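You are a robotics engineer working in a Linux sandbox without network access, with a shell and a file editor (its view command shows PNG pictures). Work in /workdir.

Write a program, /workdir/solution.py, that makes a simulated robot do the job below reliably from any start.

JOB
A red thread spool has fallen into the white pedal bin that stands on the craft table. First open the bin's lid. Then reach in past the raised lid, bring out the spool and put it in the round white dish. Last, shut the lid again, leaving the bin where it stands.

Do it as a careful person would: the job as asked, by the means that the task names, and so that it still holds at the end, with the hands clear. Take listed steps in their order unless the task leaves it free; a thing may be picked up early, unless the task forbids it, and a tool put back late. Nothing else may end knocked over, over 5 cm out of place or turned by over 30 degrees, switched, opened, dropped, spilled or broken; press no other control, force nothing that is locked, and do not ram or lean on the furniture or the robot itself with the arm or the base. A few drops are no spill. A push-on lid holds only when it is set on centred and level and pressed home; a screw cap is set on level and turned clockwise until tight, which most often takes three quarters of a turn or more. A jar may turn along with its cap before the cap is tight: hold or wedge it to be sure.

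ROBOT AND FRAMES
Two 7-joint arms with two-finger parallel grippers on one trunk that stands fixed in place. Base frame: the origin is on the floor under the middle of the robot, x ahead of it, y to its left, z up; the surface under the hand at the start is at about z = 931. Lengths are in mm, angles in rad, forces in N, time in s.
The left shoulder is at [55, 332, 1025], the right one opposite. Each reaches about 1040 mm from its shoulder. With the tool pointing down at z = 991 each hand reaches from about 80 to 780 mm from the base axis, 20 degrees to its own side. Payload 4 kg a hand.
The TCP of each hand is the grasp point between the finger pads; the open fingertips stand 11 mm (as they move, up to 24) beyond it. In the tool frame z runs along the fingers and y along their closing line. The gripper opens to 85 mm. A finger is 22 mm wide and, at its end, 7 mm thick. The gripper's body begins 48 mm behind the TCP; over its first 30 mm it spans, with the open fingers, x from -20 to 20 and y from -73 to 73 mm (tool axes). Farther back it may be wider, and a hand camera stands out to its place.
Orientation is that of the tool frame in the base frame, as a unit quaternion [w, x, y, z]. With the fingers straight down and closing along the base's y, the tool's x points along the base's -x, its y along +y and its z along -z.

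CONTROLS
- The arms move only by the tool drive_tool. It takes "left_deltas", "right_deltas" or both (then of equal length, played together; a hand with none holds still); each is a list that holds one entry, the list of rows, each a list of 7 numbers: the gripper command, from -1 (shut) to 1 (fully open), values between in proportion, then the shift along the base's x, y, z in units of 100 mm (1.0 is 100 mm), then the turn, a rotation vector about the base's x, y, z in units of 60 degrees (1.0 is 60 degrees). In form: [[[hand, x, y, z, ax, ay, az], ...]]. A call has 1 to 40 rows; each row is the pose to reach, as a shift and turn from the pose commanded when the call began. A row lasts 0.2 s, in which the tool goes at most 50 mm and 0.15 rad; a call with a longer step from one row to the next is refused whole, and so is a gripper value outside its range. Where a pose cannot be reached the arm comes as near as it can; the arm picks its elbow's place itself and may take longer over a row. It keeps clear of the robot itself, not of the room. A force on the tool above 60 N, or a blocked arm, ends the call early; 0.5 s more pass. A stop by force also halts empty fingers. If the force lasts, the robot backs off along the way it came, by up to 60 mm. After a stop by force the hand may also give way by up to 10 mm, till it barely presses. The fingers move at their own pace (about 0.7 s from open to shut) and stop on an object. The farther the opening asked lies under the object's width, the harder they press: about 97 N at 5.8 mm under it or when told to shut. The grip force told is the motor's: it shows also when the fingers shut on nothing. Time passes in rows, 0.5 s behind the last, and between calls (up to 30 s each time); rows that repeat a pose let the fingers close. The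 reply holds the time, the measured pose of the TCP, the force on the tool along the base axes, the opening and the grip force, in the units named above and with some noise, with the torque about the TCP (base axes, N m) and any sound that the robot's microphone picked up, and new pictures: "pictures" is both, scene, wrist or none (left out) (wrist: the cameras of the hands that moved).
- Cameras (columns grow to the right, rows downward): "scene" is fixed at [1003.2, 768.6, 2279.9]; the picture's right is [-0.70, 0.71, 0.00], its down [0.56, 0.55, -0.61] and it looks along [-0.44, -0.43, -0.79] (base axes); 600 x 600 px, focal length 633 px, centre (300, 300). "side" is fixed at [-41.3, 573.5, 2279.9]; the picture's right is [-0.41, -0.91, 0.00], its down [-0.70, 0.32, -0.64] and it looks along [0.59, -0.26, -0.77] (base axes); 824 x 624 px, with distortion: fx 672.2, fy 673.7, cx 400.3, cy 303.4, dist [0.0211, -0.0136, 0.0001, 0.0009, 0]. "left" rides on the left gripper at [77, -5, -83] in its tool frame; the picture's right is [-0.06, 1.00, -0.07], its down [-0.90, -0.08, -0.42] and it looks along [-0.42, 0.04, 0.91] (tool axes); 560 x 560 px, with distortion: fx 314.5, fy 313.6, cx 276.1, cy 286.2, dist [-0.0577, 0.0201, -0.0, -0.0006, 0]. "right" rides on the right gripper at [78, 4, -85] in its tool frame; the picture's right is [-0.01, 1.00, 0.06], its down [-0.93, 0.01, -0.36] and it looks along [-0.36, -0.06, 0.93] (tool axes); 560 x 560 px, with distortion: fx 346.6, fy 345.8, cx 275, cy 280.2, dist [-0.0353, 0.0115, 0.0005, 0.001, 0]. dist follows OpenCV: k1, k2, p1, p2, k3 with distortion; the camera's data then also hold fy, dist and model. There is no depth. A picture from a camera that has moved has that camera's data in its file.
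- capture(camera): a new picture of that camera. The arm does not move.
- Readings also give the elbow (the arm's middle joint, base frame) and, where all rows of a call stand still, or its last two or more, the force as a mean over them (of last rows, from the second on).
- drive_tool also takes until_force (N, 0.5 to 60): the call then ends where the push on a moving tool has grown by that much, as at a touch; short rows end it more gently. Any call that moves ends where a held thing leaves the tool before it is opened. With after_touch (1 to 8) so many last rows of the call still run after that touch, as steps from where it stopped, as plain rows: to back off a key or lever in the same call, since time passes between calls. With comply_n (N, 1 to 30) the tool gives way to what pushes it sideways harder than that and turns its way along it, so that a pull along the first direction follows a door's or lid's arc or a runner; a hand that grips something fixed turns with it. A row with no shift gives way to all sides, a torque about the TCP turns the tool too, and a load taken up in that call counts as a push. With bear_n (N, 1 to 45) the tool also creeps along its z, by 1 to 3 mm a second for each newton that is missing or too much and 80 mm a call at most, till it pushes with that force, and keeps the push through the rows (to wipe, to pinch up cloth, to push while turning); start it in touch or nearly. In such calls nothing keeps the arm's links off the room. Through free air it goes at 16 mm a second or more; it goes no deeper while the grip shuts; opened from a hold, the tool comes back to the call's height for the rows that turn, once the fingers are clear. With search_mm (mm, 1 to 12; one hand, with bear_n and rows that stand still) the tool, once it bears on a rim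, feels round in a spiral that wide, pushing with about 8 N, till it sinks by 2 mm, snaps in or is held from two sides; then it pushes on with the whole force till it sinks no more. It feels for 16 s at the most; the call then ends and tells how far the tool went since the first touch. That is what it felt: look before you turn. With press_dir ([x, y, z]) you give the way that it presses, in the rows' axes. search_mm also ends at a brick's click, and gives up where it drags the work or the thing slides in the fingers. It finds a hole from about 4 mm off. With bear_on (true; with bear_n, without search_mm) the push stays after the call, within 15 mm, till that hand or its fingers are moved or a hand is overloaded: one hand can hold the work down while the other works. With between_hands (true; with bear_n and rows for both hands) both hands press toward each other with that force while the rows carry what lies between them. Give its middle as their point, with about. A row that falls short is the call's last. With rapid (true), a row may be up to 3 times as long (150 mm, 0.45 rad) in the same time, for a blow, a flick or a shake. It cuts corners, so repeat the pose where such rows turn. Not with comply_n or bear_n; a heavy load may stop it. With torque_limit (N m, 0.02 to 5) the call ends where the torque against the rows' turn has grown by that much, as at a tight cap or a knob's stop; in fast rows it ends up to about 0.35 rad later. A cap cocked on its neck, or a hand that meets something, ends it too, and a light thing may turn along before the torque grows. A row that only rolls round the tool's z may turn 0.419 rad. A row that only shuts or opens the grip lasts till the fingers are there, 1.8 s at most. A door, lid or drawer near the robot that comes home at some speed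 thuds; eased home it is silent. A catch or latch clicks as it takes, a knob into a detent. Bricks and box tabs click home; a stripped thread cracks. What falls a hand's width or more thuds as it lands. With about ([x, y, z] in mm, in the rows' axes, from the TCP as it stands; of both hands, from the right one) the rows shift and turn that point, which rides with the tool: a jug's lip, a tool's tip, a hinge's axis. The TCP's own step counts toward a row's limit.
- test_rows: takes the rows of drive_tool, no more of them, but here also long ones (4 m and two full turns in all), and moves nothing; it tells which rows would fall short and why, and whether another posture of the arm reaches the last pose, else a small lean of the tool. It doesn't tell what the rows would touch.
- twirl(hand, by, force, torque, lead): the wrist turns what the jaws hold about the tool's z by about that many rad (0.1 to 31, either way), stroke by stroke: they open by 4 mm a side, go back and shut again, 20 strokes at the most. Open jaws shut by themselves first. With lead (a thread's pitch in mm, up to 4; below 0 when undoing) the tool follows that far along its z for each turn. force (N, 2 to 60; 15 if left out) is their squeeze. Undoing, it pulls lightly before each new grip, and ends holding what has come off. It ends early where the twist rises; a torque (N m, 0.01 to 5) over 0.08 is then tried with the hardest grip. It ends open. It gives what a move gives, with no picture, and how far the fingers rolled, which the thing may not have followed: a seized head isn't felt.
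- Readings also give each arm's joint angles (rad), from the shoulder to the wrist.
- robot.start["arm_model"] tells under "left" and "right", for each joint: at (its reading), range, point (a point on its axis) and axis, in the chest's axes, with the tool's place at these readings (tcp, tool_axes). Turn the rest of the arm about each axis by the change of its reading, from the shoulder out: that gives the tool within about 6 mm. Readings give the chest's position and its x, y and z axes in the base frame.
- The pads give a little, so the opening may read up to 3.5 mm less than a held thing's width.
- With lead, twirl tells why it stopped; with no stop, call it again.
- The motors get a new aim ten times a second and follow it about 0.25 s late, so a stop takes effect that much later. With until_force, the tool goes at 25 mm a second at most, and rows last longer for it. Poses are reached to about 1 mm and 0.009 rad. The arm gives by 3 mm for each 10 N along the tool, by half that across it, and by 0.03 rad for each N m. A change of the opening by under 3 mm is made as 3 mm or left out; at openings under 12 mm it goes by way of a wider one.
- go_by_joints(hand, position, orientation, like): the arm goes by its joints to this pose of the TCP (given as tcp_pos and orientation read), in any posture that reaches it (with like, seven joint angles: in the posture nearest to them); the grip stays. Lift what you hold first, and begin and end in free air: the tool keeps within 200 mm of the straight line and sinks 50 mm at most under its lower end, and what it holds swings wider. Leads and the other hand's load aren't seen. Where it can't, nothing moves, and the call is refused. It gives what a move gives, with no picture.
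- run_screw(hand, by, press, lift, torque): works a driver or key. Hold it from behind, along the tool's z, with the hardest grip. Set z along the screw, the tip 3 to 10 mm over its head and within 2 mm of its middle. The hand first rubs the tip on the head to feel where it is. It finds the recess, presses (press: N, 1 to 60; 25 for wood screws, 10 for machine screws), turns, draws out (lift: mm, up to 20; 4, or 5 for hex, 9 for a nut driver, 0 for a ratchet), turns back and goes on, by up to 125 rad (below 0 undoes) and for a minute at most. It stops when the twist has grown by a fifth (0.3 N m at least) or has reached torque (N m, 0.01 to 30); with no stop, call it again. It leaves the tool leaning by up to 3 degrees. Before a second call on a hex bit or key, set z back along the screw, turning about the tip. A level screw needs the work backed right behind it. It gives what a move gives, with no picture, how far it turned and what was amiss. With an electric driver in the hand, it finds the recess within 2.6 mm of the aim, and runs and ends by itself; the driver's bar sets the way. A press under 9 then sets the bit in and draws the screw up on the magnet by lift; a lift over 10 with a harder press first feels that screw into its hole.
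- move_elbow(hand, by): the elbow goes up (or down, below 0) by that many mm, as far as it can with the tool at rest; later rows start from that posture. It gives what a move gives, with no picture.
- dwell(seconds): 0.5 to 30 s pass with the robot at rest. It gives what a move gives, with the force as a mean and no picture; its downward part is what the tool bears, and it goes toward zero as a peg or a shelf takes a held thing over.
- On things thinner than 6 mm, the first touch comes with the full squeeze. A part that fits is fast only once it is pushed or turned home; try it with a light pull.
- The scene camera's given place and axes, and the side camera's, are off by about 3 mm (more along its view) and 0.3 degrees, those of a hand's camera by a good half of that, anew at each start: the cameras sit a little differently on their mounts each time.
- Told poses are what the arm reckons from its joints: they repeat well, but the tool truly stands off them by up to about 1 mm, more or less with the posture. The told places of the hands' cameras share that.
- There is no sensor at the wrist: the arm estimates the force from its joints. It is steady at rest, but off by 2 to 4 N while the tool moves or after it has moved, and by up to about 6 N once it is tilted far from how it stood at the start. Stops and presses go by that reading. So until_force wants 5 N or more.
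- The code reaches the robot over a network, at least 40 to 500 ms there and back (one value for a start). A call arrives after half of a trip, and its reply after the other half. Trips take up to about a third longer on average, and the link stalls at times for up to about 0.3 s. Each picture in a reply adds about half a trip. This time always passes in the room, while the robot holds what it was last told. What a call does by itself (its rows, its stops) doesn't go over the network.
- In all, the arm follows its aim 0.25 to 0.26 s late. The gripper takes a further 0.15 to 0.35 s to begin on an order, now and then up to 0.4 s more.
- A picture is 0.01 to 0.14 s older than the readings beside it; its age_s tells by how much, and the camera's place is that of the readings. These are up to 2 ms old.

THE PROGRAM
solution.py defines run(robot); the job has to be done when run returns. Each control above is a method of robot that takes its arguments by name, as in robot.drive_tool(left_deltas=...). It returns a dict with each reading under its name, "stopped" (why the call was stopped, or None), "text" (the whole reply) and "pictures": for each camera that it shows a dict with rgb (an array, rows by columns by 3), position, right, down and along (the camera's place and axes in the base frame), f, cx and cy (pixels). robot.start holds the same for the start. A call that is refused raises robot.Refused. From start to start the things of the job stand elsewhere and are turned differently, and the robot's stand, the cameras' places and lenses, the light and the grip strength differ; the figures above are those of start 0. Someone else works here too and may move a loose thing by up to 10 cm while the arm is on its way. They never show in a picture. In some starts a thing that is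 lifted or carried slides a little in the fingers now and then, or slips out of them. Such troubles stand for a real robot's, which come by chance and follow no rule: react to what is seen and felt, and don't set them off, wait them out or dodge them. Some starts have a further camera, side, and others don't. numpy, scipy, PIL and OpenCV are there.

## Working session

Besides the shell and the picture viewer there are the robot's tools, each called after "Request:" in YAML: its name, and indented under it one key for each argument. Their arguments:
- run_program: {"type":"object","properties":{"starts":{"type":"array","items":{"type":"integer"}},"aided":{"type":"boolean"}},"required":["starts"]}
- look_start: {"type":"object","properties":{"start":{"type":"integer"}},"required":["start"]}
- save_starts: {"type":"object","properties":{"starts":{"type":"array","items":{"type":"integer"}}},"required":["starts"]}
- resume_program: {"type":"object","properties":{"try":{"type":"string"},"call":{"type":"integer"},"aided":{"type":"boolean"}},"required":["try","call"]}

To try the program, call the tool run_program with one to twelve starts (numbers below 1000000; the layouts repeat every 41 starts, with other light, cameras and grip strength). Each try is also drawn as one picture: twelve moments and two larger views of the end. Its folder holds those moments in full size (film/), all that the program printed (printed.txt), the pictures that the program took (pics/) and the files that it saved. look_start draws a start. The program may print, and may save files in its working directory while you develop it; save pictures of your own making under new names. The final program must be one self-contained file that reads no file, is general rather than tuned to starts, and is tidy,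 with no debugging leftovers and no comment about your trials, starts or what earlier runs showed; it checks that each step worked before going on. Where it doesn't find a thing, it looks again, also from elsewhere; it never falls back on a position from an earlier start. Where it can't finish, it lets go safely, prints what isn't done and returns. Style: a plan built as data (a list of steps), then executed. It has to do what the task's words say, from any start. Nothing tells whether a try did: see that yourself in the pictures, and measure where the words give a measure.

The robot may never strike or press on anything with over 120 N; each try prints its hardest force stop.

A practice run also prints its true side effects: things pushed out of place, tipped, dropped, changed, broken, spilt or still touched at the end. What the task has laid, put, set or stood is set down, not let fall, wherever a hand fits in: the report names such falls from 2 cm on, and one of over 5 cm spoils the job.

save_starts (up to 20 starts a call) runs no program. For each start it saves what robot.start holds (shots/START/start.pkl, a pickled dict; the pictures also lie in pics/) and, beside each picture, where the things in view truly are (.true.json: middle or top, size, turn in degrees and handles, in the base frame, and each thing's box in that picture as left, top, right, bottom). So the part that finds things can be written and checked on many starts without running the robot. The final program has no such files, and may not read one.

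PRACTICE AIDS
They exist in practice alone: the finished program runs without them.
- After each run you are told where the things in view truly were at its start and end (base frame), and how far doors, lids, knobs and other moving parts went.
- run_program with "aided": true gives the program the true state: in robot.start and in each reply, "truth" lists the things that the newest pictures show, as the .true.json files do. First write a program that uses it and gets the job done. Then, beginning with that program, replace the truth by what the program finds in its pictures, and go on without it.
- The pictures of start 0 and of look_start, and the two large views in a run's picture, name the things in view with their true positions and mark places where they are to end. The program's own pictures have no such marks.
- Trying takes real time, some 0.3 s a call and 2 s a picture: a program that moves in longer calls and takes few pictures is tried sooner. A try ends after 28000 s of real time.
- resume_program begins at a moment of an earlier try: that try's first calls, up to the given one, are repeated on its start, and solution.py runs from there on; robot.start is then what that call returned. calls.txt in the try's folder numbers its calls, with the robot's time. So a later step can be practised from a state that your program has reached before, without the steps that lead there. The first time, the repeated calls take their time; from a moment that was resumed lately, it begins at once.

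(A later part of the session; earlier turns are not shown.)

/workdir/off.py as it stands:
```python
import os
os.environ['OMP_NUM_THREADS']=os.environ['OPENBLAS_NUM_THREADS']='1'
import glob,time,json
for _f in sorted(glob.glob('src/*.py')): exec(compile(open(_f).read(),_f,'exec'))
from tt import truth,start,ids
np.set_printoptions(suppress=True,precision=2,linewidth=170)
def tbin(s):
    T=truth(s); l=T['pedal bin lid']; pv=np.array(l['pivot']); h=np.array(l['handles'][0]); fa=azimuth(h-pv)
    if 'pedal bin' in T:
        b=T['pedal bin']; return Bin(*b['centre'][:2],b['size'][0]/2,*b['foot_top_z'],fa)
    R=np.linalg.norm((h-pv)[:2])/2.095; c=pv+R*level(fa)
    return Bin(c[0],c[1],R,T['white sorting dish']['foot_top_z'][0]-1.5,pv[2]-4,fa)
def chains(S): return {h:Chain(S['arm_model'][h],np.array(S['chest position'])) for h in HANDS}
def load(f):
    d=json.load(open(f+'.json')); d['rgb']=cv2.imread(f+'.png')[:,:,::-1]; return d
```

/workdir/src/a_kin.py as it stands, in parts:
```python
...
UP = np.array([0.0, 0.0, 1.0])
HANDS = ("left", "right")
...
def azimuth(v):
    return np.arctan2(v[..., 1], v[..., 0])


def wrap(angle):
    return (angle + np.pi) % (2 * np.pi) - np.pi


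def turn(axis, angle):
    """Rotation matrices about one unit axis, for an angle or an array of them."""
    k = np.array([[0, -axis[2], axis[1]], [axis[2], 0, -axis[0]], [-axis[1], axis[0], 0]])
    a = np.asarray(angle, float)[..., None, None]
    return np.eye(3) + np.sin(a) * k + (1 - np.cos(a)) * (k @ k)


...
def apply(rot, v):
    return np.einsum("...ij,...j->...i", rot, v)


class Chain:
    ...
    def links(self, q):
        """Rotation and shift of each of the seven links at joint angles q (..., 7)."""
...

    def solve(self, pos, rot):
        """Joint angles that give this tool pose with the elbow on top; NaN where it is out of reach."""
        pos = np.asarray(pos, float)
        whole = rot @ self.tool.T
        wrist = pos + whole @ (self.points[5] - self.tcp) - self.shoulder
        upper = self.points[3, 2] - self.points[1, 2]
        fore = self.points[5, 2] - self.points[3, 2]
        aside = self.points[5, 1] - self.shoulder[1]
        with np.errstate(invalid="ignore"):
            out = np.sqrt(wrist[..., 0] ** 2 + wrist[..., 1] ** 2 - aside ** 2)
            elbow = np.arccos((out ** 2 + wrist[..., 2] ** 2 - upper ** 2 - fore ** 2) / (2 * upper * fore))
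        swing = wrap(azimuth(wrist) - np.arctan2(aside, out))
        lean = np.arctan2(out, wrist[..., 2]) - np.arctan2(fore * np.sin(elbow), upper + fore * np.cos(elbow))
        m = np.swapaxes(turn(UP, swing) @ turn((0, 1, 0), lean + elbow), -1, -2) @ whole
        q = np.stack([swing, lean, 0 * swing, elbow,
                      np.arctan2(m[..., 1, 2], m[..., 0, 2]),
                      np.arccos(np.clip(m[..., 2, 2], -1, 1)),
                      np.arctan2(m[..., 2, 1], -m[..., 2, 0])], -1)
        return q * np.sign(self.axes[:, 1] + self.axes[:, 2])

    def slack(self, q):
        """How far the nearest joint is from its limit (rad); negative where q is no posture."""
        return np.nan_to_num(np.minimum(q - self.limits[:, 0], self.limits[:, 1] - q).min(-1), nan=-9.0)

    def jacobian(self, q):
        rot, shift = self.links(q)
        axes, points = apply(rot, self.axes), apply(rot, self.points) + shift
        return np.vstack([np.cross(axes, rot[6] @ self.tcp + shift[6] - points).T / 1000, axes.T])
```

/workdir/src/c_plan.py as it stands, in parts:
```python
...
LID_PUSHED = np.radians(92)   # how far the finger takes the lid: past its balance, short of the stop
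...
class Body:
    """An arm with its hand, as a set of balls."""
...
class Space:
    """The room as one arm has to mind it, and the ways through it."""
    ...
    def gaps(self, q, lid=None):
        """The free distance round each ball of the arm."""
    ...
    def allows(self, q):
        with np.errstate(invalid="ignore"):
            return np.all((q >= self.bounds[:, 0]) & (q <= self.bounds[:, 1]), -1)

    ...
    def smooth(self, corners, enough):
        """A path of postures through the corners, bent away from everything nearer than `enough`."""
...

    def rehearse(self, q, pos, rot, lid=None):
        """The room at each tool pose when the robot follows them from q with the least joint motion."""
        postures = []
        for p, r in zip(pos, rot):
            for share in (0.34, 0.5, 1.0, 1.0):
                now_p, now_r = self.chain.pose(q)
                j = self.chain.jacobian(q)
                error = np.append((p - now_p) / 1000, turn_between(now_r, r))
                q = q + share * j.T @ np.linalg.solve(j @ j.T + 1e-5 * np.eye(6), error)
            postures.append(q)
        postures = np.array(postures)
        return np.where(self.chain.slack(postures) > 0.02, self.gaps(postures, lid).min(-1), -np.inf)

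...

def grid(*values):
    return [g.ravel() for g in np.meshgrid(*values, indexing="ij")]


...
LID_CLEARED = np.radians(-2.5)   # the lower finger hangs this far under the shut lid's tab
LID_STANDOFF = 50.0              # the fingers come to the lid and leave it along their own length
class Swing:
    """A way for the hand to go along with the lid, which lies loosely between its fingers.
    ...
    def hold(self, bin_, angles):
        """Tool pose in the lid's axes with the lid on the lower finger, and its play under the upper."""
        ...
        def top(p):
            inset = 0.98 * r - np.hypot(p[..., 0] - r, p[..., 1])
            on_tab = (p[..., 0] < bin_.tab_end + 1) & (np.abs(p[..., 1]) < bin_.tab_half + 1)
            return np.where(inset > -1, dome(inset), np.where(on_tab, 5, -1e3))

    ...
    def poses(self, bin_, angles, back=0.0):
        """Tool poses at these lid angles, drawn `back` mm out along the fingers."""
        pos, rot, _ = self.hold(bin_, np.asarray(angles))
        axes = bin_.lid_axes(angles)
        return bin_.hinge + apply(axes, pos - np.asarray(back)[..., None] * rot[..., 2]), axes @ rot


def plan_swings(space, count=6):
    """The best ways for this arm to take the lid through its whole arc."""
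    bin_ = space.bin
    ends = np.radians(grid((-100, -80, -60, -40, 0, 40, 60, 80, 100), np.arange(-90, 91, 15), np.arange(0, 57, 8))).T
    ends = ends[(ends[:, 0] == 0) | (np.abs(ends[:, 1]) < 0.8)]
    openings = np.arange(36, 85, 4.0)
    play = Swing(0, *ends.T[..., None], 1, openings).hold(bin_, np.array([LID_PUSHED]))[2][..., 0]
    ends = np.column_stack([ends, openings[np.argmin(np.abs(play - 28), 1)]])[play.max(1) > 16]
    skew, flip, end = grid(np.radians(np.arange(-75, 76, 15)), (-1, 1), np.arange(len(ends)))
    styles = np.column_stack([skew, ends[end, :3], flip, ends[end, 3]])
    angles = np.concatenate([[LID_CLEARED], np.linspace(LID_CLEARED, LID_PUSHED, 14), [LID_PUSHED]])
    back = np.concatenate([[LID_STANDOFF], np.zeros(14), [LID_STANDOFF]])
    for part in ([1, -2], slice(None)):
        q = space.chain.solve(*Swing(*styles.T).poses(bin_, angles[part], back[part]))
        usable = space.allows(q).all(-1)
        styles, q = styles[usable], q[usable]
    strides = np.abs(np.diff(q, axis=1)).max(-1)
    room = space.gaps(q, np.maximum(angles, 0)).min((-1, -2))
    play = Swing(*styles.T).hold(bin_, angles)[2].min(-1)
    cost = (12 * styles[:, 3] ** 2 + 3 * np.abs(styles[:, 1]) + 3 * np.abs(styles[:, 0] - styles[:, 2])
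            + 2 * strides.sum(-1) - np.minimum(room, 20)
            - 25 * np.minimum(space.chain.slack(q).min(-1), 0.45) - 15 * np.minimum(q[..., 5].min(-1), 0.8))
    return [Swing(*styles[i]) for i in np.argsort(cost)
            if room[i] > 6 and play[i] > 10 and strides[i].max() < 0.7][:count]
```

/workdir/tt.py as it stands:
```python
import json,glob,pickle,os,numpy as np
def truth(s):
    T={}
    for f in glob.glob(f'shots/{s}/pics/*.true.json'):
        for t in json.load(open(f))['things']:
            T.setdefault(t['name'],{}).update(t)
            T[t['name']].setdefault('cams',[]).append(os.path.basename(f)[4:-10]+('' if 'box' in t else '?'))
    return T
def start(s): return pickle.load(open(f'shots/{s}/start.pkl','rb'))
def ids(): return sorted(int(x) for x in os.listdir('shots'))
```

```bash
cd /workdir
python3 - <<'E'
s=open('src/a_kin.py').read()
s=s[:s.index('    def jacobian')]
s+='''    def follow(self, q, pos, rot):
        """The postures in which the robot, moving its joints least, takes the tool through these poses."""
        postures = []
        for p, r in zip(np.moveaxis(pos, -2, 0), np.moveaxis(rot, -3, 0)):
            for share in (0.34, 0.5, 1.0, 1.0):
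                turns, shifts = self.links(q)
                axes = apply(turns, self.axes)
                tcp = turns[..., 6, :, :] @ self.tcp + shifts[..., 6, :]
                levers = tcp[..., None, :] - apply(turns, self.points) - shifts
                effect = np.concatenate([np.cross(axes, levers) / 1000, axes], -1)
                twist = np.cross(turns[..., 6, :, :] @ self.tool, r, axis=-2).sum(-1) / 2
                error = np.concatenate([(p - tcp) / 1000, twist], -1)[..., None]
                gram = np.swapaxes(effect, -1, -2) @ effect + 1e-5 * np.eye(6)
                q = q + share * (effect @ np.linalg.solve(gram, error))[..., 0]
            postures.append(q)
        return np.stack(postures, -2)
'''
open('src/a_kin.py','w').write(s)
s=open('src/c_plan.py').read()
a=s.index('    def rehearse'); b=s.index('def grid(')
s=s[:a]+'''    def room(self, path, lid=None):
        """The least free distance along a path of postures; none where a joint meets its limit."""
        return np.where(self.chain.slack(path) > 0.02, self.gaps(path, lid).min(-1), -np.inf).min(-1)

    def paths(self, start, goal, enough, through=None):
        """Paths of postures from one to another: the direct one first, then with the arm drawn in."""
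        detours = [through] if through is not None else [[]] + [
            [np.array([q[0], lean, 0, elbow, *q[4:]]) for q in (start, goal)]
            for lean, elbow in ((-0.1, 1.0), (-0.5, 1.7))]
        for corners in detours:
            yield ndimage.zoom(self.smooth([start, *corners, goal], enough), (2, 1), order=1, mode="nearest")


'''+s[b:]
a=s.index('    strides = np.abs(np.diff(q, axis=1))')
s=s[:a]+'''    strides = np.abs(np.diff(q, axis=1))
    play = Swing(*styles.T).hold(bin_, angles)[2].min(-1)
    cost = (12 * styles[:, 3] ** 2 + 3 * np.abs(styles[:, 1]) + 3 * np.abs(styles[:, 0] - styles[:, 2])
            + 2 * strides.max(-1).sum(-1) + 8 * strides[..., 0].sum(-1))
    best = [i for i in np.argsort(cost) if play[i] > 10 and strides[i].max() < 0.7][:400]
    styles, q, cost = styles[best], q[best], cost[best]
    pos, rot = Swing(*styles.T).poses(bin_, angles, back)
    rising = space.chain.follow(q[:, 0], pos, rot)
    sinking = space.chain.follow(q[:, -1], pos[:, ::-1], rot[:, ::-1])[:, ::-1]
    q = sinking if shutting else rising
    room, slack = space.room(q, np.maximum(angles, 0)), space.chain.slack(q).min(-1)
    cost += (10 * np.abs(q[..., 2]).max(-1) - np.minimum(room, 20) - 40 * np.minimum(slack, 0.35)
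             - 15 * np.minimum(q[..., 5].min(-1), 0.8))
    return [Swing(*styles[i]) for i in np.argsort(cost) if room[i] > 6 and slack[i] > 0.08][:6]
'''
s=s.replace('''    rising = space.chain.follow(q[:, 0], pos, rot)
    sinking = space.chain.follow(q[:, -1], pos[:, ::-1], rot[:, ::-1])[:, ::-1]
    q = sinking if shutting else rising
''','''    q = space.chain.follow(q[:, 0], pos, rot)
''')
s=s.replace('def plan_swings(space, count=6):','def plan_swings(space, shutting):').replace('np.arange(-75, 76, 15)','np.arange(-90, 91, 10)')
s=s.replace('''    back = np.concatenate([[LID_STANDOFF]''','''    angles = angles[::-1] if shutting else angles
    back = np.concatenate([[LID_STANDOFF]''')
open('src/c_plan.py','w').write(s)
E
cat > t2.py <<'E'
from off import *
for s in range(30):
    S=start(s);C=chains(S);b=tbin(s)
    h=min(HANDS,key=lambda h:np.linalg.norm(C[h].shoulder-b.mouth)); c=C[h]
    far=(np.array([[0,0,0.]]),np.array([1.]))
    sp=Space(Body(c,(84,0,-96),70,False),b,0,far); out=[]
    for sh in (False,True):
        t=time.time(); sw=plan_swings(sp,sh); t=time.time()-t
        if not sw: out.append('none'); continue
        st=np.array(sw[0].style).ravel(); a=np.linspace(LID_CLEARED,LID_PUSHED,30)[::-1 if sh else 1]
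        P,R=sw[0].poses(b,a); q=c.follow(c.solve(P,R)[0],P,R)
        out.append('%s %s %.1fs room %.0f slack %.2f q3 %.2f'%(np.degrees(st[:4]),st[4:],t,sp.room(q,np.maximum(a,0)),c.slack(q).min(),q[-1,2]))
    print(s,h[0],*out,sep=' | ')
E
python3 t2.py
```

```text
0 | l | [70. 60. 45.  8.] [ 1. 52.] 0.4s room 22 slack 0.28 q3 -0.10 | [70. 60. 45.  8.] [ 1. 52.] 0.4s room 22 slack 0.27 q3 0.09
1 | l | [10.  0. 90.  8.] [-1. 40.] 0.3s room 24 slack 0.41 q3 1.34 | none
2 | l | [40.  0. 60. 32.] [-1. 60.] 0.4s room 24 slack 0.53 q3 0.71 | [50.  0. 60. 32.] [-1. 60.] 0.4s room 24 slack 0.40 q3 -0.77
3 | r | [70. 60. 45. 24.] [ 1. 56.] 0.4s room 23 slack 0.32 q3 0.13 | [60. 40. 45. 32.] [ 1. 64.] 0.4s room 21 slack 0.32 q3 0.03
4 | l | [40. 40. 30. 24.] [-1. 56.] 0.3s room 18 slack 0.57 q3 -0.00 | [40. 40. 30. 16.] [-1. 52.] 0.3s room 21 slack 0.56 q3 0.06
5 | l | [10.  0. 15. 40.] [-1. 64.] 0.4s room 27 slack 0.39 q3 0.17 | [10.  0. 15. 40.] [-1. 64.] 0.4s room 27 slack 0.31 q3 -0.14
6 | l | [20.  0. 30. 40.] [-1. 64.] 0.4s room 23 slack 0.40 q3 0.19 | [30.  0. 30. 40.] [-1. 64.] 0.4s room 23 slack 0.39 q3 -0.25
7 | l | [40.  0. 60. 32.] [-1. 60.] 0.4s room 24 slack 0.50 q3 0.49 | [50.  0. 60. 32.] [-1. 60.] 0.5s room 24 slack 0.50 q3 -0.52
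8 | l | [10.  0. 60. 32.] [-1. 60.] 0.4s room 24 slack 0.31 q3 0.94 | [ 30.  60. -30.  32.] [-1. 60.] 0.4s room 11 slack 0.33 q3 -0.92
9 | r | [-60. -40. -45.  24.] [-1. 56.] 0.5s room 28 slack 0.37 q3 0.04 | [-60. -40. -45.  24.] [-1. 56.] 0.5s room 28 slack 0.37 q3 -0.05
10 | l | [30.  0. 60. 32.] [-1. 60.] 0.3s room 23 slack 0.43 q3 0.74 | [40.  0. 60. 32.] [-1. 60.] 0.4s room 23 slack 0.31 q3 -0.81
11 | l | [50.  0. 90.  0.] [-1. 36.] 0.4s room 27 slack 0.47 q3 1.08 | [50.  0. 75. 40.] [-1. 68.] 0.4s room 14 slack 0.54 q3 -1.20
12 | l | [30.  0. 30. 40.] [-1. 64.] 0.4s room 23 slack 0.38 q3 0.02 | [40.  0. 30. 40.] [-1. 64.] 0.4s room 23 slack 0.46 q3 -0.07
13 | l | [40. 80. 45. 40.] [ 1. 76.] 0.2s room 10 slack 0.30 q3 -0.38 | [40. 80. 45. 40.] [ 1. 76.] 0.2s room 10 slack 0.21 q3 0.35
14 | r | [50. 60. 30. 32.] [ 1. 60.] 0.4s room 24 slack 0.39 q3 0.05 | [50. 60. 30. 32.] [ 1. 60.] 0.4s room 24 slack 0.36 q3 -0.08
15 | l | [10.  0. 30. 40.] [-1. 64.] 0.3s room 23 slack 0.30 q3 0.61 | [20.  0. 15. 48.] [-1. 80.] 0.3s room 13 slack 0.23 q3 -0.42
16 | l | none | none
17 | l | [20.  0. 60. 32.] [-1. 60.] 0.4s room 24 slack 0.46 q3 1.00 | [80. 40. 30. 40.] [ 1. 72.] 0.4s room 14 slack 0.18 q3 -0.06
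18 | r | [70. 80. 15. 40.] [ 1. 72.] 0.2s room 18 slack 0.46 q3 -0.03 | [70. 80. 15. 40.] [ 1. 72.] 0.2s room 18 slack 0.47 q3 0.03
19 | l | [80. 60. 45.  0.] [ 1. 52.] 0.4s room 22 slack 0.34 q3 0.13 | [80. 60. 45.  0.] [ 1. 52.] 0.4s room 22 slack 0.35 q3 -0.10
20 | l | [70. 60. 45.  8.] [ 1. 52.] 0.4s room 23 slack 0.27 q3 -0.15 | [70. 60. 45. 16.] [ 1. 52.] 0.4s room 21 slack 0.28 q3 0.11
21 | l | [50.  0. 90. 16.] [-1. 44.] 0.3s room 19 slack 0.41 q3 0.95 | [80. 40. 30. 32.] [ 1. 60.] 0.3s room 16 slack 0.39 q3 0.03
22 | r | [-70. -80. -30.  32.] [-1. 60.] 0.2s room 25 slack 0.41 q3 -0.09 | [-60. -80. -30.  32.] [-1. 60.] 0.2s room 23 slack 0.41 q3 0.16
23 | l | [ 0.  0. 75. 16.] [-1. 44.] 0.3s room 36 slack 0.29 q3 1.20 | [10.  0. 15. 56.] [-1. 84.] 0.3s room 10 slack 0.22 q3 -0.65
24 | l | [60. 60. 45. 32.] [ 1. 64.] 0.2s room 20 slack 0.41 q3 -0.07 | [60. 60. 45. 32.] [ 1. 64.] 0.2s room 20 slack 0.41 q3 0.07
25 | l | [10.  0. 45. 24.] [-1. 48.] 0.3s room 33 slack 0.38 q3 0.01 | [10.  0. 45. 24.] [-1. 48.] 0.3s room 33 slack 0.38 q3 0.01
26 | l | [60. 60. 45. 16.] [ 1. 52.] 0.3s room 29 slack 0.39 q3 -0.12 | [70. 60. 45. 16.] [ 1. 52.] 0.3s room 26 slack 0.35 q3 0.09
27 | l | [10.  0. 30. 32.] [-1. 52.] 0.3s room 33 slack 0.41 q3 0.14 | [10.  0. 15. 40.] [-1. 64.] 0.3s room 27 slack 0.42 q3 0.00
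28 | l | [90.  0. 90.  0.] [ 1. 36.] 0.4s room 6 slack 0.28 q3 0.02 | [90.  0. 90.  0.] [ 1. 36.] 0.4s room 6 slack 0.28 q3 -0.02
29 | l | [20.  0. 15. 40.] [-1. 64.] 0.3s room 27 slack 0.34 q3 0.27 | [20.  0. 15. 40.] [-1. 64.] 0.3s room 27 slack 0.23 q3 -0.22
```

```bash
cd /workdir; python3 - <<'E'
s=open('src/a_kin.py').read()
a=s.index('    def solve'); b=s.index('    def slack')
s=s[:a]+'''    def solve(self, pos, rot, twist=0.0):
        """Joint angles for a tool pose, NaN out of reach. The third is `twist`: at 0 the elbow is on top."""
        whole = rot @ self.tool.T
        wrist = pos + whole @ (self.points[5] - self.tcp) - self.shoulder
        upper, fore = np.diff(self.points[[1, 3, 5], 2])
        with np.errstate(invalid="ignore"):
            elbow = np.arccos((np.sum(wrist ** 2, -1) - upper ** 2 - fore ** 2) / (2 * upper * fore))
            aside = self.points[5, 1] - self.shoulder[1] + fore * np.sin(elbow) * np.sin(twist)
            out = np.sqrt(wrist[..., 0] ** 2 + wrist[..., 1] ** 2 - aside ** 2)
        swing = wrap(azimuth(wrist) - np.arctan2(aside, out))
        lean = (np.arctan2(out, wrist[..., 2])
                - np.arctan2(fore * np.sin(elbow) * np.cos(twist), upper + fore * np.cos(elbow)))
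        forearm = turn(UP, swing) @ turn((0, 1, 0), lean) @ turn(UP, twist) @ turn((0, 1, 0), elbow)
        m = np.swapaxes(forearm, -1, -2) @ whole
        q = np.stack([swing, lean, twist + 0 * swing, elbow, np.arctan2(m[..., 1, 2], m[..., 0, 2]),
                      np.arccos(np.clip(m[..., 2, 2], -1, 1)), np.arctan2(m[..., 2, 1], -m[..., 2, 0])], -1)
        return q * np.sign(self.axes[:, 1] + self.axes[:, 2])

'''+s[b:]
open('src/a_kin.py','w').write(s)
s=open('src/c_plan.py').read()
a=s.index('def plan_swings')
s=s[:a]+'''def plan_swing(space):
    """The best way for this arm to take the lid through its arc, and its postures at both ends."""
    bin_, chain = space.bin, space.chain
    ends = np.radians(grid((-100, -80, -60, -40, 0, 40, 60, 80, 100), np.arange(-90, 91, 15), np.arange(0, 57, 8))).T
    ends = ends[(ends[:, 0] == 0) | (np.abs(ends[:, 1]) < 0.8)]
    openings = np.arange(36, 85, 4.0)
    play = Swing(0, *ends.T[..., None], 1, openings).hold(bin_, np.array([LID_PUSHED]))[2][..., 0]
    ends = np.column_stack([ends, openings[np.argmin(np.abs(play - 30), 1)]])[play.max(1) > 16]
    skew, flip, twist, end = grid(np.radians(np.arange(-90, 91, 10)), (-1, 1), (-0.5, 0, 0.5), np.arange(len(ends)))
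    styles = np.column_stack([skew, ends[end, :3], flip, ends[end, 3]])
    angles = np.concatenate([[LID_CLEARED], np.linspace(LID_CLEARED, LID_PUSHED, 14), [LID_PUSHED]])
    back = np.concatenate([[LID_STANDOFF], np.zeros(14), [LID_STANDOFF]])
    for part in ([-2], [1], slice(None)):
        q = chain.solve(*Swing(*styles.T).poses(bin_, angles[part], back[part]), twist[:, None])
        usable = space.allows(q).all(-1)
        styles, twist, q = styles[usable], twist[usable], q[usable]
    strides = np.abs(np.diff(q, axis=1))
    play = Swing(*styles.T).hold(bin_, angles)[2].min(-1)
    cost = (16 * styles[:, 3] ** 2 + 4 * np.abs(styles[:, 1]) + 3 * np.abs(styles[:, 0] - styles[:, 2])
            + 2 * strides.max(-1).sum(-1) + 8 * strides[..., 0].sum(-1) + 6 * np.abs(twist))
    best = [i for i in np.argsort(cost) if play[i] > 10 and strides[i].max() < 0.7][:600]
    if not best:
        return None
    styles, cost = styles[best], cost[best]
    q = chain.follow(q[best, 0], *Swing(*styles.T).poses(bin_, angles, back))
    room, slack = space.room(q, np.maximum(angles, 0)), chain.slack(q).min(-1)
    cost += (10 * np.abs(q[..., 2]).max(-1) - np.minimum(room, 20) - 40 * np.minimum(slack, 0.35)
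             - 15 * np.minimum(q[..., 5].min(-1), 0.8))
    return next(((Swing(*styles[i]), q[i, 0], q[i, -1]) for i in np.argsort(cost)
                 if room[i] > 6 and slack[i] > 0.08), None)
'''
open('src/c_plan.py','w').write(s)
E
cat > t2.py <<'E'
from off import *
for s in range(30):
    S=start(s);C=chains(S);b=tbin(s)
    h=min(HANDS,key=lambda h:np.linalg.norm(C[h].shoulder-b.mouth)); c=C[h]
    far=(np.array([[0,0,0.]]),np.array([1.]))
    sp=Space(Body(c,(84,0,-96),70,False),b,0,far)
    t=time.time(); sw=plan_swing(sp); t=time.time()-t
    if not sw: print(s,'none'); continue
    st=np.array(sw[0].style).ravel()
    print(s,h[0],np.degrees(st[:4]),st[4:],'%.1fs'%t,sw[1],sw[2])
E
python3 t2.py
```

```text
0 l [70. 60. 45.  8.] [ 1. 52.] 0.8s [-1.61 -0.34 -0.    2.25 -1.51  1.8   0.38] [-1.47  0.69 -0.35  0.68 -1.61  1.58 -1.87]
1 l [10.  0. 90.  8.] [-1. 40.] 0.8s [ 1.26  0.3  -0.    2.11  1.48  1.71 -0.84] [ 2.17 -0.9   1.27  0.53  0.2   1.19  0.76]
2 l [50.  0. 60. 24.] [-1. 52.] 0.8s [ 0.46  0.19 -0.5   2.18  1.71  1.59 -0.73] [-0.28  0.17  0.52  0.62 -0.5   1.34  0.49]
3 r [70. 60. 45. 24.] [ 1. 60.] 0.8s [ 1.14  0.47 -0.    2.01  1.43  1.7  -0.96] [1.04 0.93 0.16 0.75 1.68 1.49 1.58]
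4 l [50.  0. 90.  0.] [-1. 36.] 0.8s [ 1.22  0.31 -0.    1.61  1.67  1.39 -0.33] [-0.32  0.22 -0.01  0.83 -1.16  0.97  0.89]
5 l [10.  0. 15. 40.] [-1. 64.] 0.8s [ 1.16  0.61 -0.    2.08  1.38  1.71 -1.12] [0.16 0.46 0.23 0.45 0.21 1.61 0.74]
6 l [20.  0. 30. 40.] [-1. 68.] 0.8s [ 1.09  0.5  -0.    1.94  1.46  1.72 -0.86] [0.1  0.43 0.24 0.33 0.17 1.62 0.52]
7 l [40.  0. 60. 32.] [-1. 60.] 0.9s [ 1.05  0.36 -0.    1.87  1.56  1.64 -0.64] [0.28 0.1  0.54 0.79 0.04 1.16 0.17]
8 l [10.  0. 60. 24.] [-1. 52.] 0.8s [ 1.05  0.41 -0.    1.86  1.41  1.82 -0.7 ] [-0.25  0.35  0.94  0.5  -1.23  1.58  0.79]
9 r [-60. -40. -45.  24.] [-1. 60.] 1.0s [-0.7   0.55 -0.    2.15 -1.46  1.65  1.17] [-0.48  0.97 -0.    0.42 -1.48  1.6  -1.74]
10 l [40.  0. 60. 24.] [-1. 52.] 0.7s [ 0.72  0.26 -0.5   2.09  1.64  1.73 -0.73] [-0.16  0.21  0.54  0.57 -0.64  1.39  0.57]
11 l [40.  0. 75. 32.] [-1. 60.] 0.8s [ 0.67  0.15 -0.5   1.88  1.61  1.73 -0.41] [ 0.16  0.05  0.66  0.75 -0.31  1.05  0.3 ]
12 l [40.  0. 45. 24.] [-1. 52.] 0.7s [ 1.05  0.54 -0.    1.95  1.55  1.63 -0.89] [ 0.12  0.17  0.34  0.82 -0.03  1.31  0.3 ]
13 l [40. 80. 45. 40.] [ 1. 76.] 0.3s [-2.02 -0.19 -0.    1.96 -1.54  1.88  0.23] [-1.69  0.59 -0.53  1.07 -1.76  1.2  -1.81]
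14 r [50. 60. 30. 32.] [ 1. 64.] 0.8s [ 0.98  0.55 -0.    2.12  1.53  1.62 -1.12] [0.77 1.03 0.09 0.45 1.47 1.52 1.69]
15 l [10.  0. 30. 40.] [-1. 68.] 0.6s [ 1.14  0.46 -0.    2.05  1.29  1.82 -0.96] [ 0.05  0.34  0.67  0.43 -0.27  1.61  0.77]
16 l [60. 40. 45. 32.] [ 1. 64.] 0.3s [-1.61 -0.3   0.5   2.18 -1.32  1.9   0.39] [-1.59  0.45  0.2   0.54 -1.59  1.62 -2.13]
17 l [20.  0. 60. 32.] [-1. 60.] 0.9s [ 0.97  0.19 -0.    2.03  1.54  1.67 -0.64] [-0.13  0.34  1.1   0.5  -1.13  1.48  0.74]
18 r [70. 80. 15. 40.] [ 1. 72.] 0.5s [ 1.03  0.46  0.    1.72  1.51  1.68 -0.65] [0.9  0.8  0.01 0.72 1.59 1.2  1.69]
19 l [80. 40. 45.  8.] [ 1. 52.] 1.0s [-0.53 -0.26 -0.    2.23 -1.74  1.21  0.48] [-0.76  0.51  0.06  0.57 -1.48  1.53 -2.09]
20 l [70. 60. 45.  8.] [ 1. 52.] 0.7s [-1.44 -0.18 -0.    2.16 -1.47  1.84  0.47] [-1.21  0.89 -0.3   0.31 -1.62  1.62 -2.06]
21 l [50.  0. 90. 16.] [-1. 44.] 0.6s [ 1.07 -0.4  -0.    2.14  1.61  1.53 -0.14] [ 1.55 -0.7   0.64  0.62  1.04  1.22  0.14]
22 r [-70. -80. -30.  32.] [-1. 64.] 0.5s [-0.57  0.24 -0.    1.77 -1.54  1.68  0.49] [-0.49  0.77 -0.14  0.78 -1.75  1.26 -1.73]
23 l [ 0.  0. 75. 16.] [-1. 44.] 0.7s [ 1.22  0.33 -0.    2.15  1.29  1.84 -0.93] [ 2.05 -0.78  1.14  0.37  0.54  1.5   0.65]
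24 l [60. 60. 45. 32.] [ 1. 64.] 0.5s [-1.65 -0.16 -0.    2.   -1.54  1.76  0.31] [-1.41  0.63 -0.22  0.6  -1.55  1.28 -2.06]
25 l [10.  0. 45. 24.] [-1. 52.] 0.8s [ 0.98  0.73 -0.    1.84  1.47  1.68 -0.99] [-0.32  0.52  0.04  0.36 -0.37  1.47  0.71]
26 l [60. 60. 45. 16.] [ 1. 56.] 0.5s [-1.56 -0.4  -0.    2.05 -1.59  1.64  0.12] [-1.45  0.64 -0.39  0.62 -1.54  1.44 -2.  ]
27 l [10.  0. 30. 32.] [-1. 56.] 0.7s [ 1.01  0.67 -0.    2.    1.44  1.68 -1.1 ] [-0.09  0.42  0.19  0.54 -0.1   1.47  0.72]
28 l [90.  0. 90.  0.] [ 1. 36.] 1.0s [-1.04  0.47 -0.    2.23 -1.39  1.65  1.19] [-0.96  0.72 -0.03  0.81 -1.56  1.67 -1.64]
29 l [20.  0. 15. 40.] [-1. 64.] 0.7s [ 1.02  0.58 -0.    2.04  1.32  1.76 -1.05] [-0.01  0.44  0.32  0.35  0.27  1.78  0.65]
```

```bash
cd /workdir && ls && cat src/a_kin.py src/b_cam.py
```

```text
hand.pkl
mont.py
off.py
pics
runs
shots
solution.py
src
start0
t1.py
t2.py
tt.py
xlib.py
import cv2
import numpy as np
from scipy import ndimage, optimize
from scipy.spatial.transform import Rotation

UP = np.array([0.0, 0.0, 1.0])
HANDS = ("left", "right")


class Failed(Exception):
    """A step could not be done."""


# ---------------------------------------------------------------- geometry

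def unit(v):
    v = np.asarray(v, float)
    return v / np.linalg.norm(v, axis=-1, keepdims=True)


def level(angle):
    """The horizontal unit vector(s) at this azimuth."""
    return np.stack([np.cos(angle), np.sin(angle), np.zeros_like(angle, dtype=float)], -1)


def azimuth(v):
    return np.arctan2(v[..., 1], v[..., 0])


def wrap(angle):
    return (angle + np.pi) % (2 * np.pi) - np.pi


def turn(axis, angle):
    """Rotation matrices about one unit axis, for an angle or an array of them."""
    k = np.array([[0, -axis[2], axis[1]], [axis[2], 0, -axis[0]], [-axis[1], axis[0], 0]])
    a = np.asarray(angle, float)[..., None, None]
    return np.eye(3) + np.sin(a) * k + (1 - np.cos(a)) * (k @ k)


def turn_between(start, end):
    """The rotation vector, in base axes, that takes one orientation to another."""
    return Rotation.from_matrix(end @ start.T).as_rotvec()


def tool_frame(along, camera_side):
    """Tool axes with the fingers pointing `along` and the hand camera toward `camera_side`."""
    z = unit(along)
    x = unit(camera_side - z * np.sum(camera_side * z, -1, keepdims=True))
    return np.stack(np.broadcast_arrays(x, np.cross(z, x), z), -1)


def apply(rot, v):
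    return np.einsum("...ij,...j->...i", rot, v)


class Chain:
    """Kinematics of one arm, referred to its upright posture with all joints at zero."""

    def __init__(self, model, chest):
        self.limits = np.array(model["range"])
        self.axes = unit(model["axis"])
        self.points = np.array(model["point"]) + chest
        self.tcp = np.array(model["tcp"]) + chest
        self.tool = Rotation.from_matrix(np.array(model["tool_axes"]).T).as_matrix()
        rot, shift = self.links(-np.array(model["at"]))
        self.axes, self.points = apply(rot, self.axes), apply(rot, self.points) + shift
        self.tcp, self.tool = rot[6] @ self.tcp + shift[6], rot[6] @ self.tool
        self.shoulder = np.append(self.points[0, :2], self.points[1, 2])

    def links(self, q):
        """Rotation and shift of each of the seven links at joint angles q (..., 7)."""
        rot, shift, out = np.eye(3), np.zeros(3), []
        for i in range(7):
            step = turn(self.axes[i], q[..., i])
            shift = shift + apply(rot, self.points[i] - step @ self.points[i])
            rot = rot @ step
            out.append((rot, shift))
        return np.stack([o[0] for o in out], -3), np.stack([o[1] for o in out], -2)

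    def pose(self, q):
        rot, shift = self.links(q)
        return rot[..., 6, :, :] @ self.tcp + shift[..., 6, :], rot[..., 6, :, :] @ self.tool

    def solve(self, pos, rot, twist=0.0):
        """Joint angles for a tool pose, NaN out of reach. The third is `twist`: at 0 the elbow is on top."""
        whole = rot @ self.tool.T
        wrist = pos + whole @ (self.points[5] - self.tcp) - self.shoulder
        upper, fore = np.diff(self.points[[1, 3, 5], 2])
        with np.errstate(invalid="ignore"):
            elbow = np.arccos((np.sum(wrist ** 2, -1) - upper ** 2 - fore ** 2) / (2 * upper * fore))
            aside = self.points[5, 1] - self.shoulder[1] + fore * np.sin(elbow) * np.sin(twist)
            out = np.sqrt(wrist[..., 0] ** 2 + wrist[..., 1] ** 2 - aside ** 2)
        swing = wrap(azimuth(wrist) - np.arctan2(aside, out))
        lean = (np.arctan2(out, wrist[..., 2])
                - np.arctan2(fore * np.sin(elbow) * np.cos(twist), upper + fore * np.cos(elbow)))
        forearm = turn(UP, swing) @ turn((0, 1, 0), lean) @ turn(UP, twist) @ turn((0, 1, 0), elbow)
        m = np.swapaxes(forearm, -1, -2) @ whole
        q = np.stack([swing, lean, twist + 0 * swing, elbow, np.arctan2(m[..., 1, 2], m[..., 0, 2]),
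                      np.arccos(np.clip(m[..., 2, 2], -1, 1)), np.arctan2(m[..., 2, 1], -m[..., 2, 0])], -1)
        return q * np.sign(self.axes[:, 1] + self.axes[:, 2])

    def slack(self, q):
        """How far the nearest joint is from its limit (rad); negative where q is no posture."""
        return np.nan_to_num(np.minimum(q - self.limits[:, 0], self.limits[:, 1] - q).min(-1), nan=-9.0)

    def follow(self, q, pos, rot):
        """The postures in which the robot, moving its joints least, takes the tool through these poses."""
        postures = []
        for p, r in zip(np.moveaxis(pos, -2, 0), np.moveaxis(rot, -3, 0)):
            for share in (0.34, 0.5, 1.0, 1.0):
                turns, shifts = self.links(q)
                axes = apply(turns, self.axes)
                tcp = turns[..., 6, :, :] @ self.tcp + shifts[..., 6, :]
                levers = tcp[..., None, :] - apply(turns, self.points) - shifts
                effect = np.concatenate([np.cross(axes, levers) / 1000, axes], -1)
                twist = np.cross(turns[..., 6, :, :] @ self.tool, r, axis=-2).sum(-1) / 2
                error = np.concatenate([(p - tcp) / 1000, twist], -1)[..., None]
                gram = np.swapaxes(effect, -1, -2) @ effect + 1e-5 * np.eye(6)
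                q = q + share * (effect @ np.linalg.solve(gram, error))[..., 0]
            postures.append(q)
        return np.stack(postures, -2)


# ---------------------------------------------------------------- seeing

class View:
    """One picture with its camera's geometry."""

    def __init__(self, picture):
        self.rgb = np.asarray(picture["rgb"], np.float32)
        self.eye = np.array(picture["position"], float)
        self.axes = np.array([picture["right"], picture["down"], picture["along"]], float)
        self.focal = np.array([picture["f"], picture.get("fy", picture["f"])], float)
        self.centre = np.array([picture["cx"], picture["cy"]], float)
        self.dist = np.array(picture.get("dist", np.zeros(5)), float)

    def project(self, points):
        """Pixels (column, row) of base-frame points; far outside for points that are not ahead."""
        p = (points - self.eye) @ self.axes.T
        depth = np.maximum(p[..., 2], 1e-3)
        x, y = p[..., 0] / depth, p[..., 1] / depth
        r2 = np.minimum(x * x + y * y, 4.0)
        k1, k2, p1, p2, k3 = self.dist
        gain = 1 + r2 * (k1 + r2 * (k2 + r2 * k3))
        uv = np.stack([x * gain + 2 * p1 * x * y + p2 * (r2 + 2 * x * x),
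                       y * gain + p1 * (r2 + 2 * y * y) + 2 * p2 * x * y], -1)
        return np.where((r2 < 4.0)[..., None], uv * self.focal + self.centre, -1e4)

    def rays(self, pixels):
        matrix = np.array([[self.focal[0], 0, self.centre[0]], [0, self.focal[1], self.centre[1]], [0, 0, 1]])
        pixels = np.asarray(pixels, float)
        xy = cv2.undistortPoints(pixels.reshape(-1, 1, 2), matrix, self.dist).reshape(pixels.shape)
        return unit(xy @ self.axes[:2] + self.axes[2])

    def on_level(self, pixels, z):
        """Where the pixels' rays meet the horizontal plane at height z."""
        rays = self.rays(pixels)
        return self.eye + rays * ((z - self.eye[2]) / rays[..., 2])[..., None]
```

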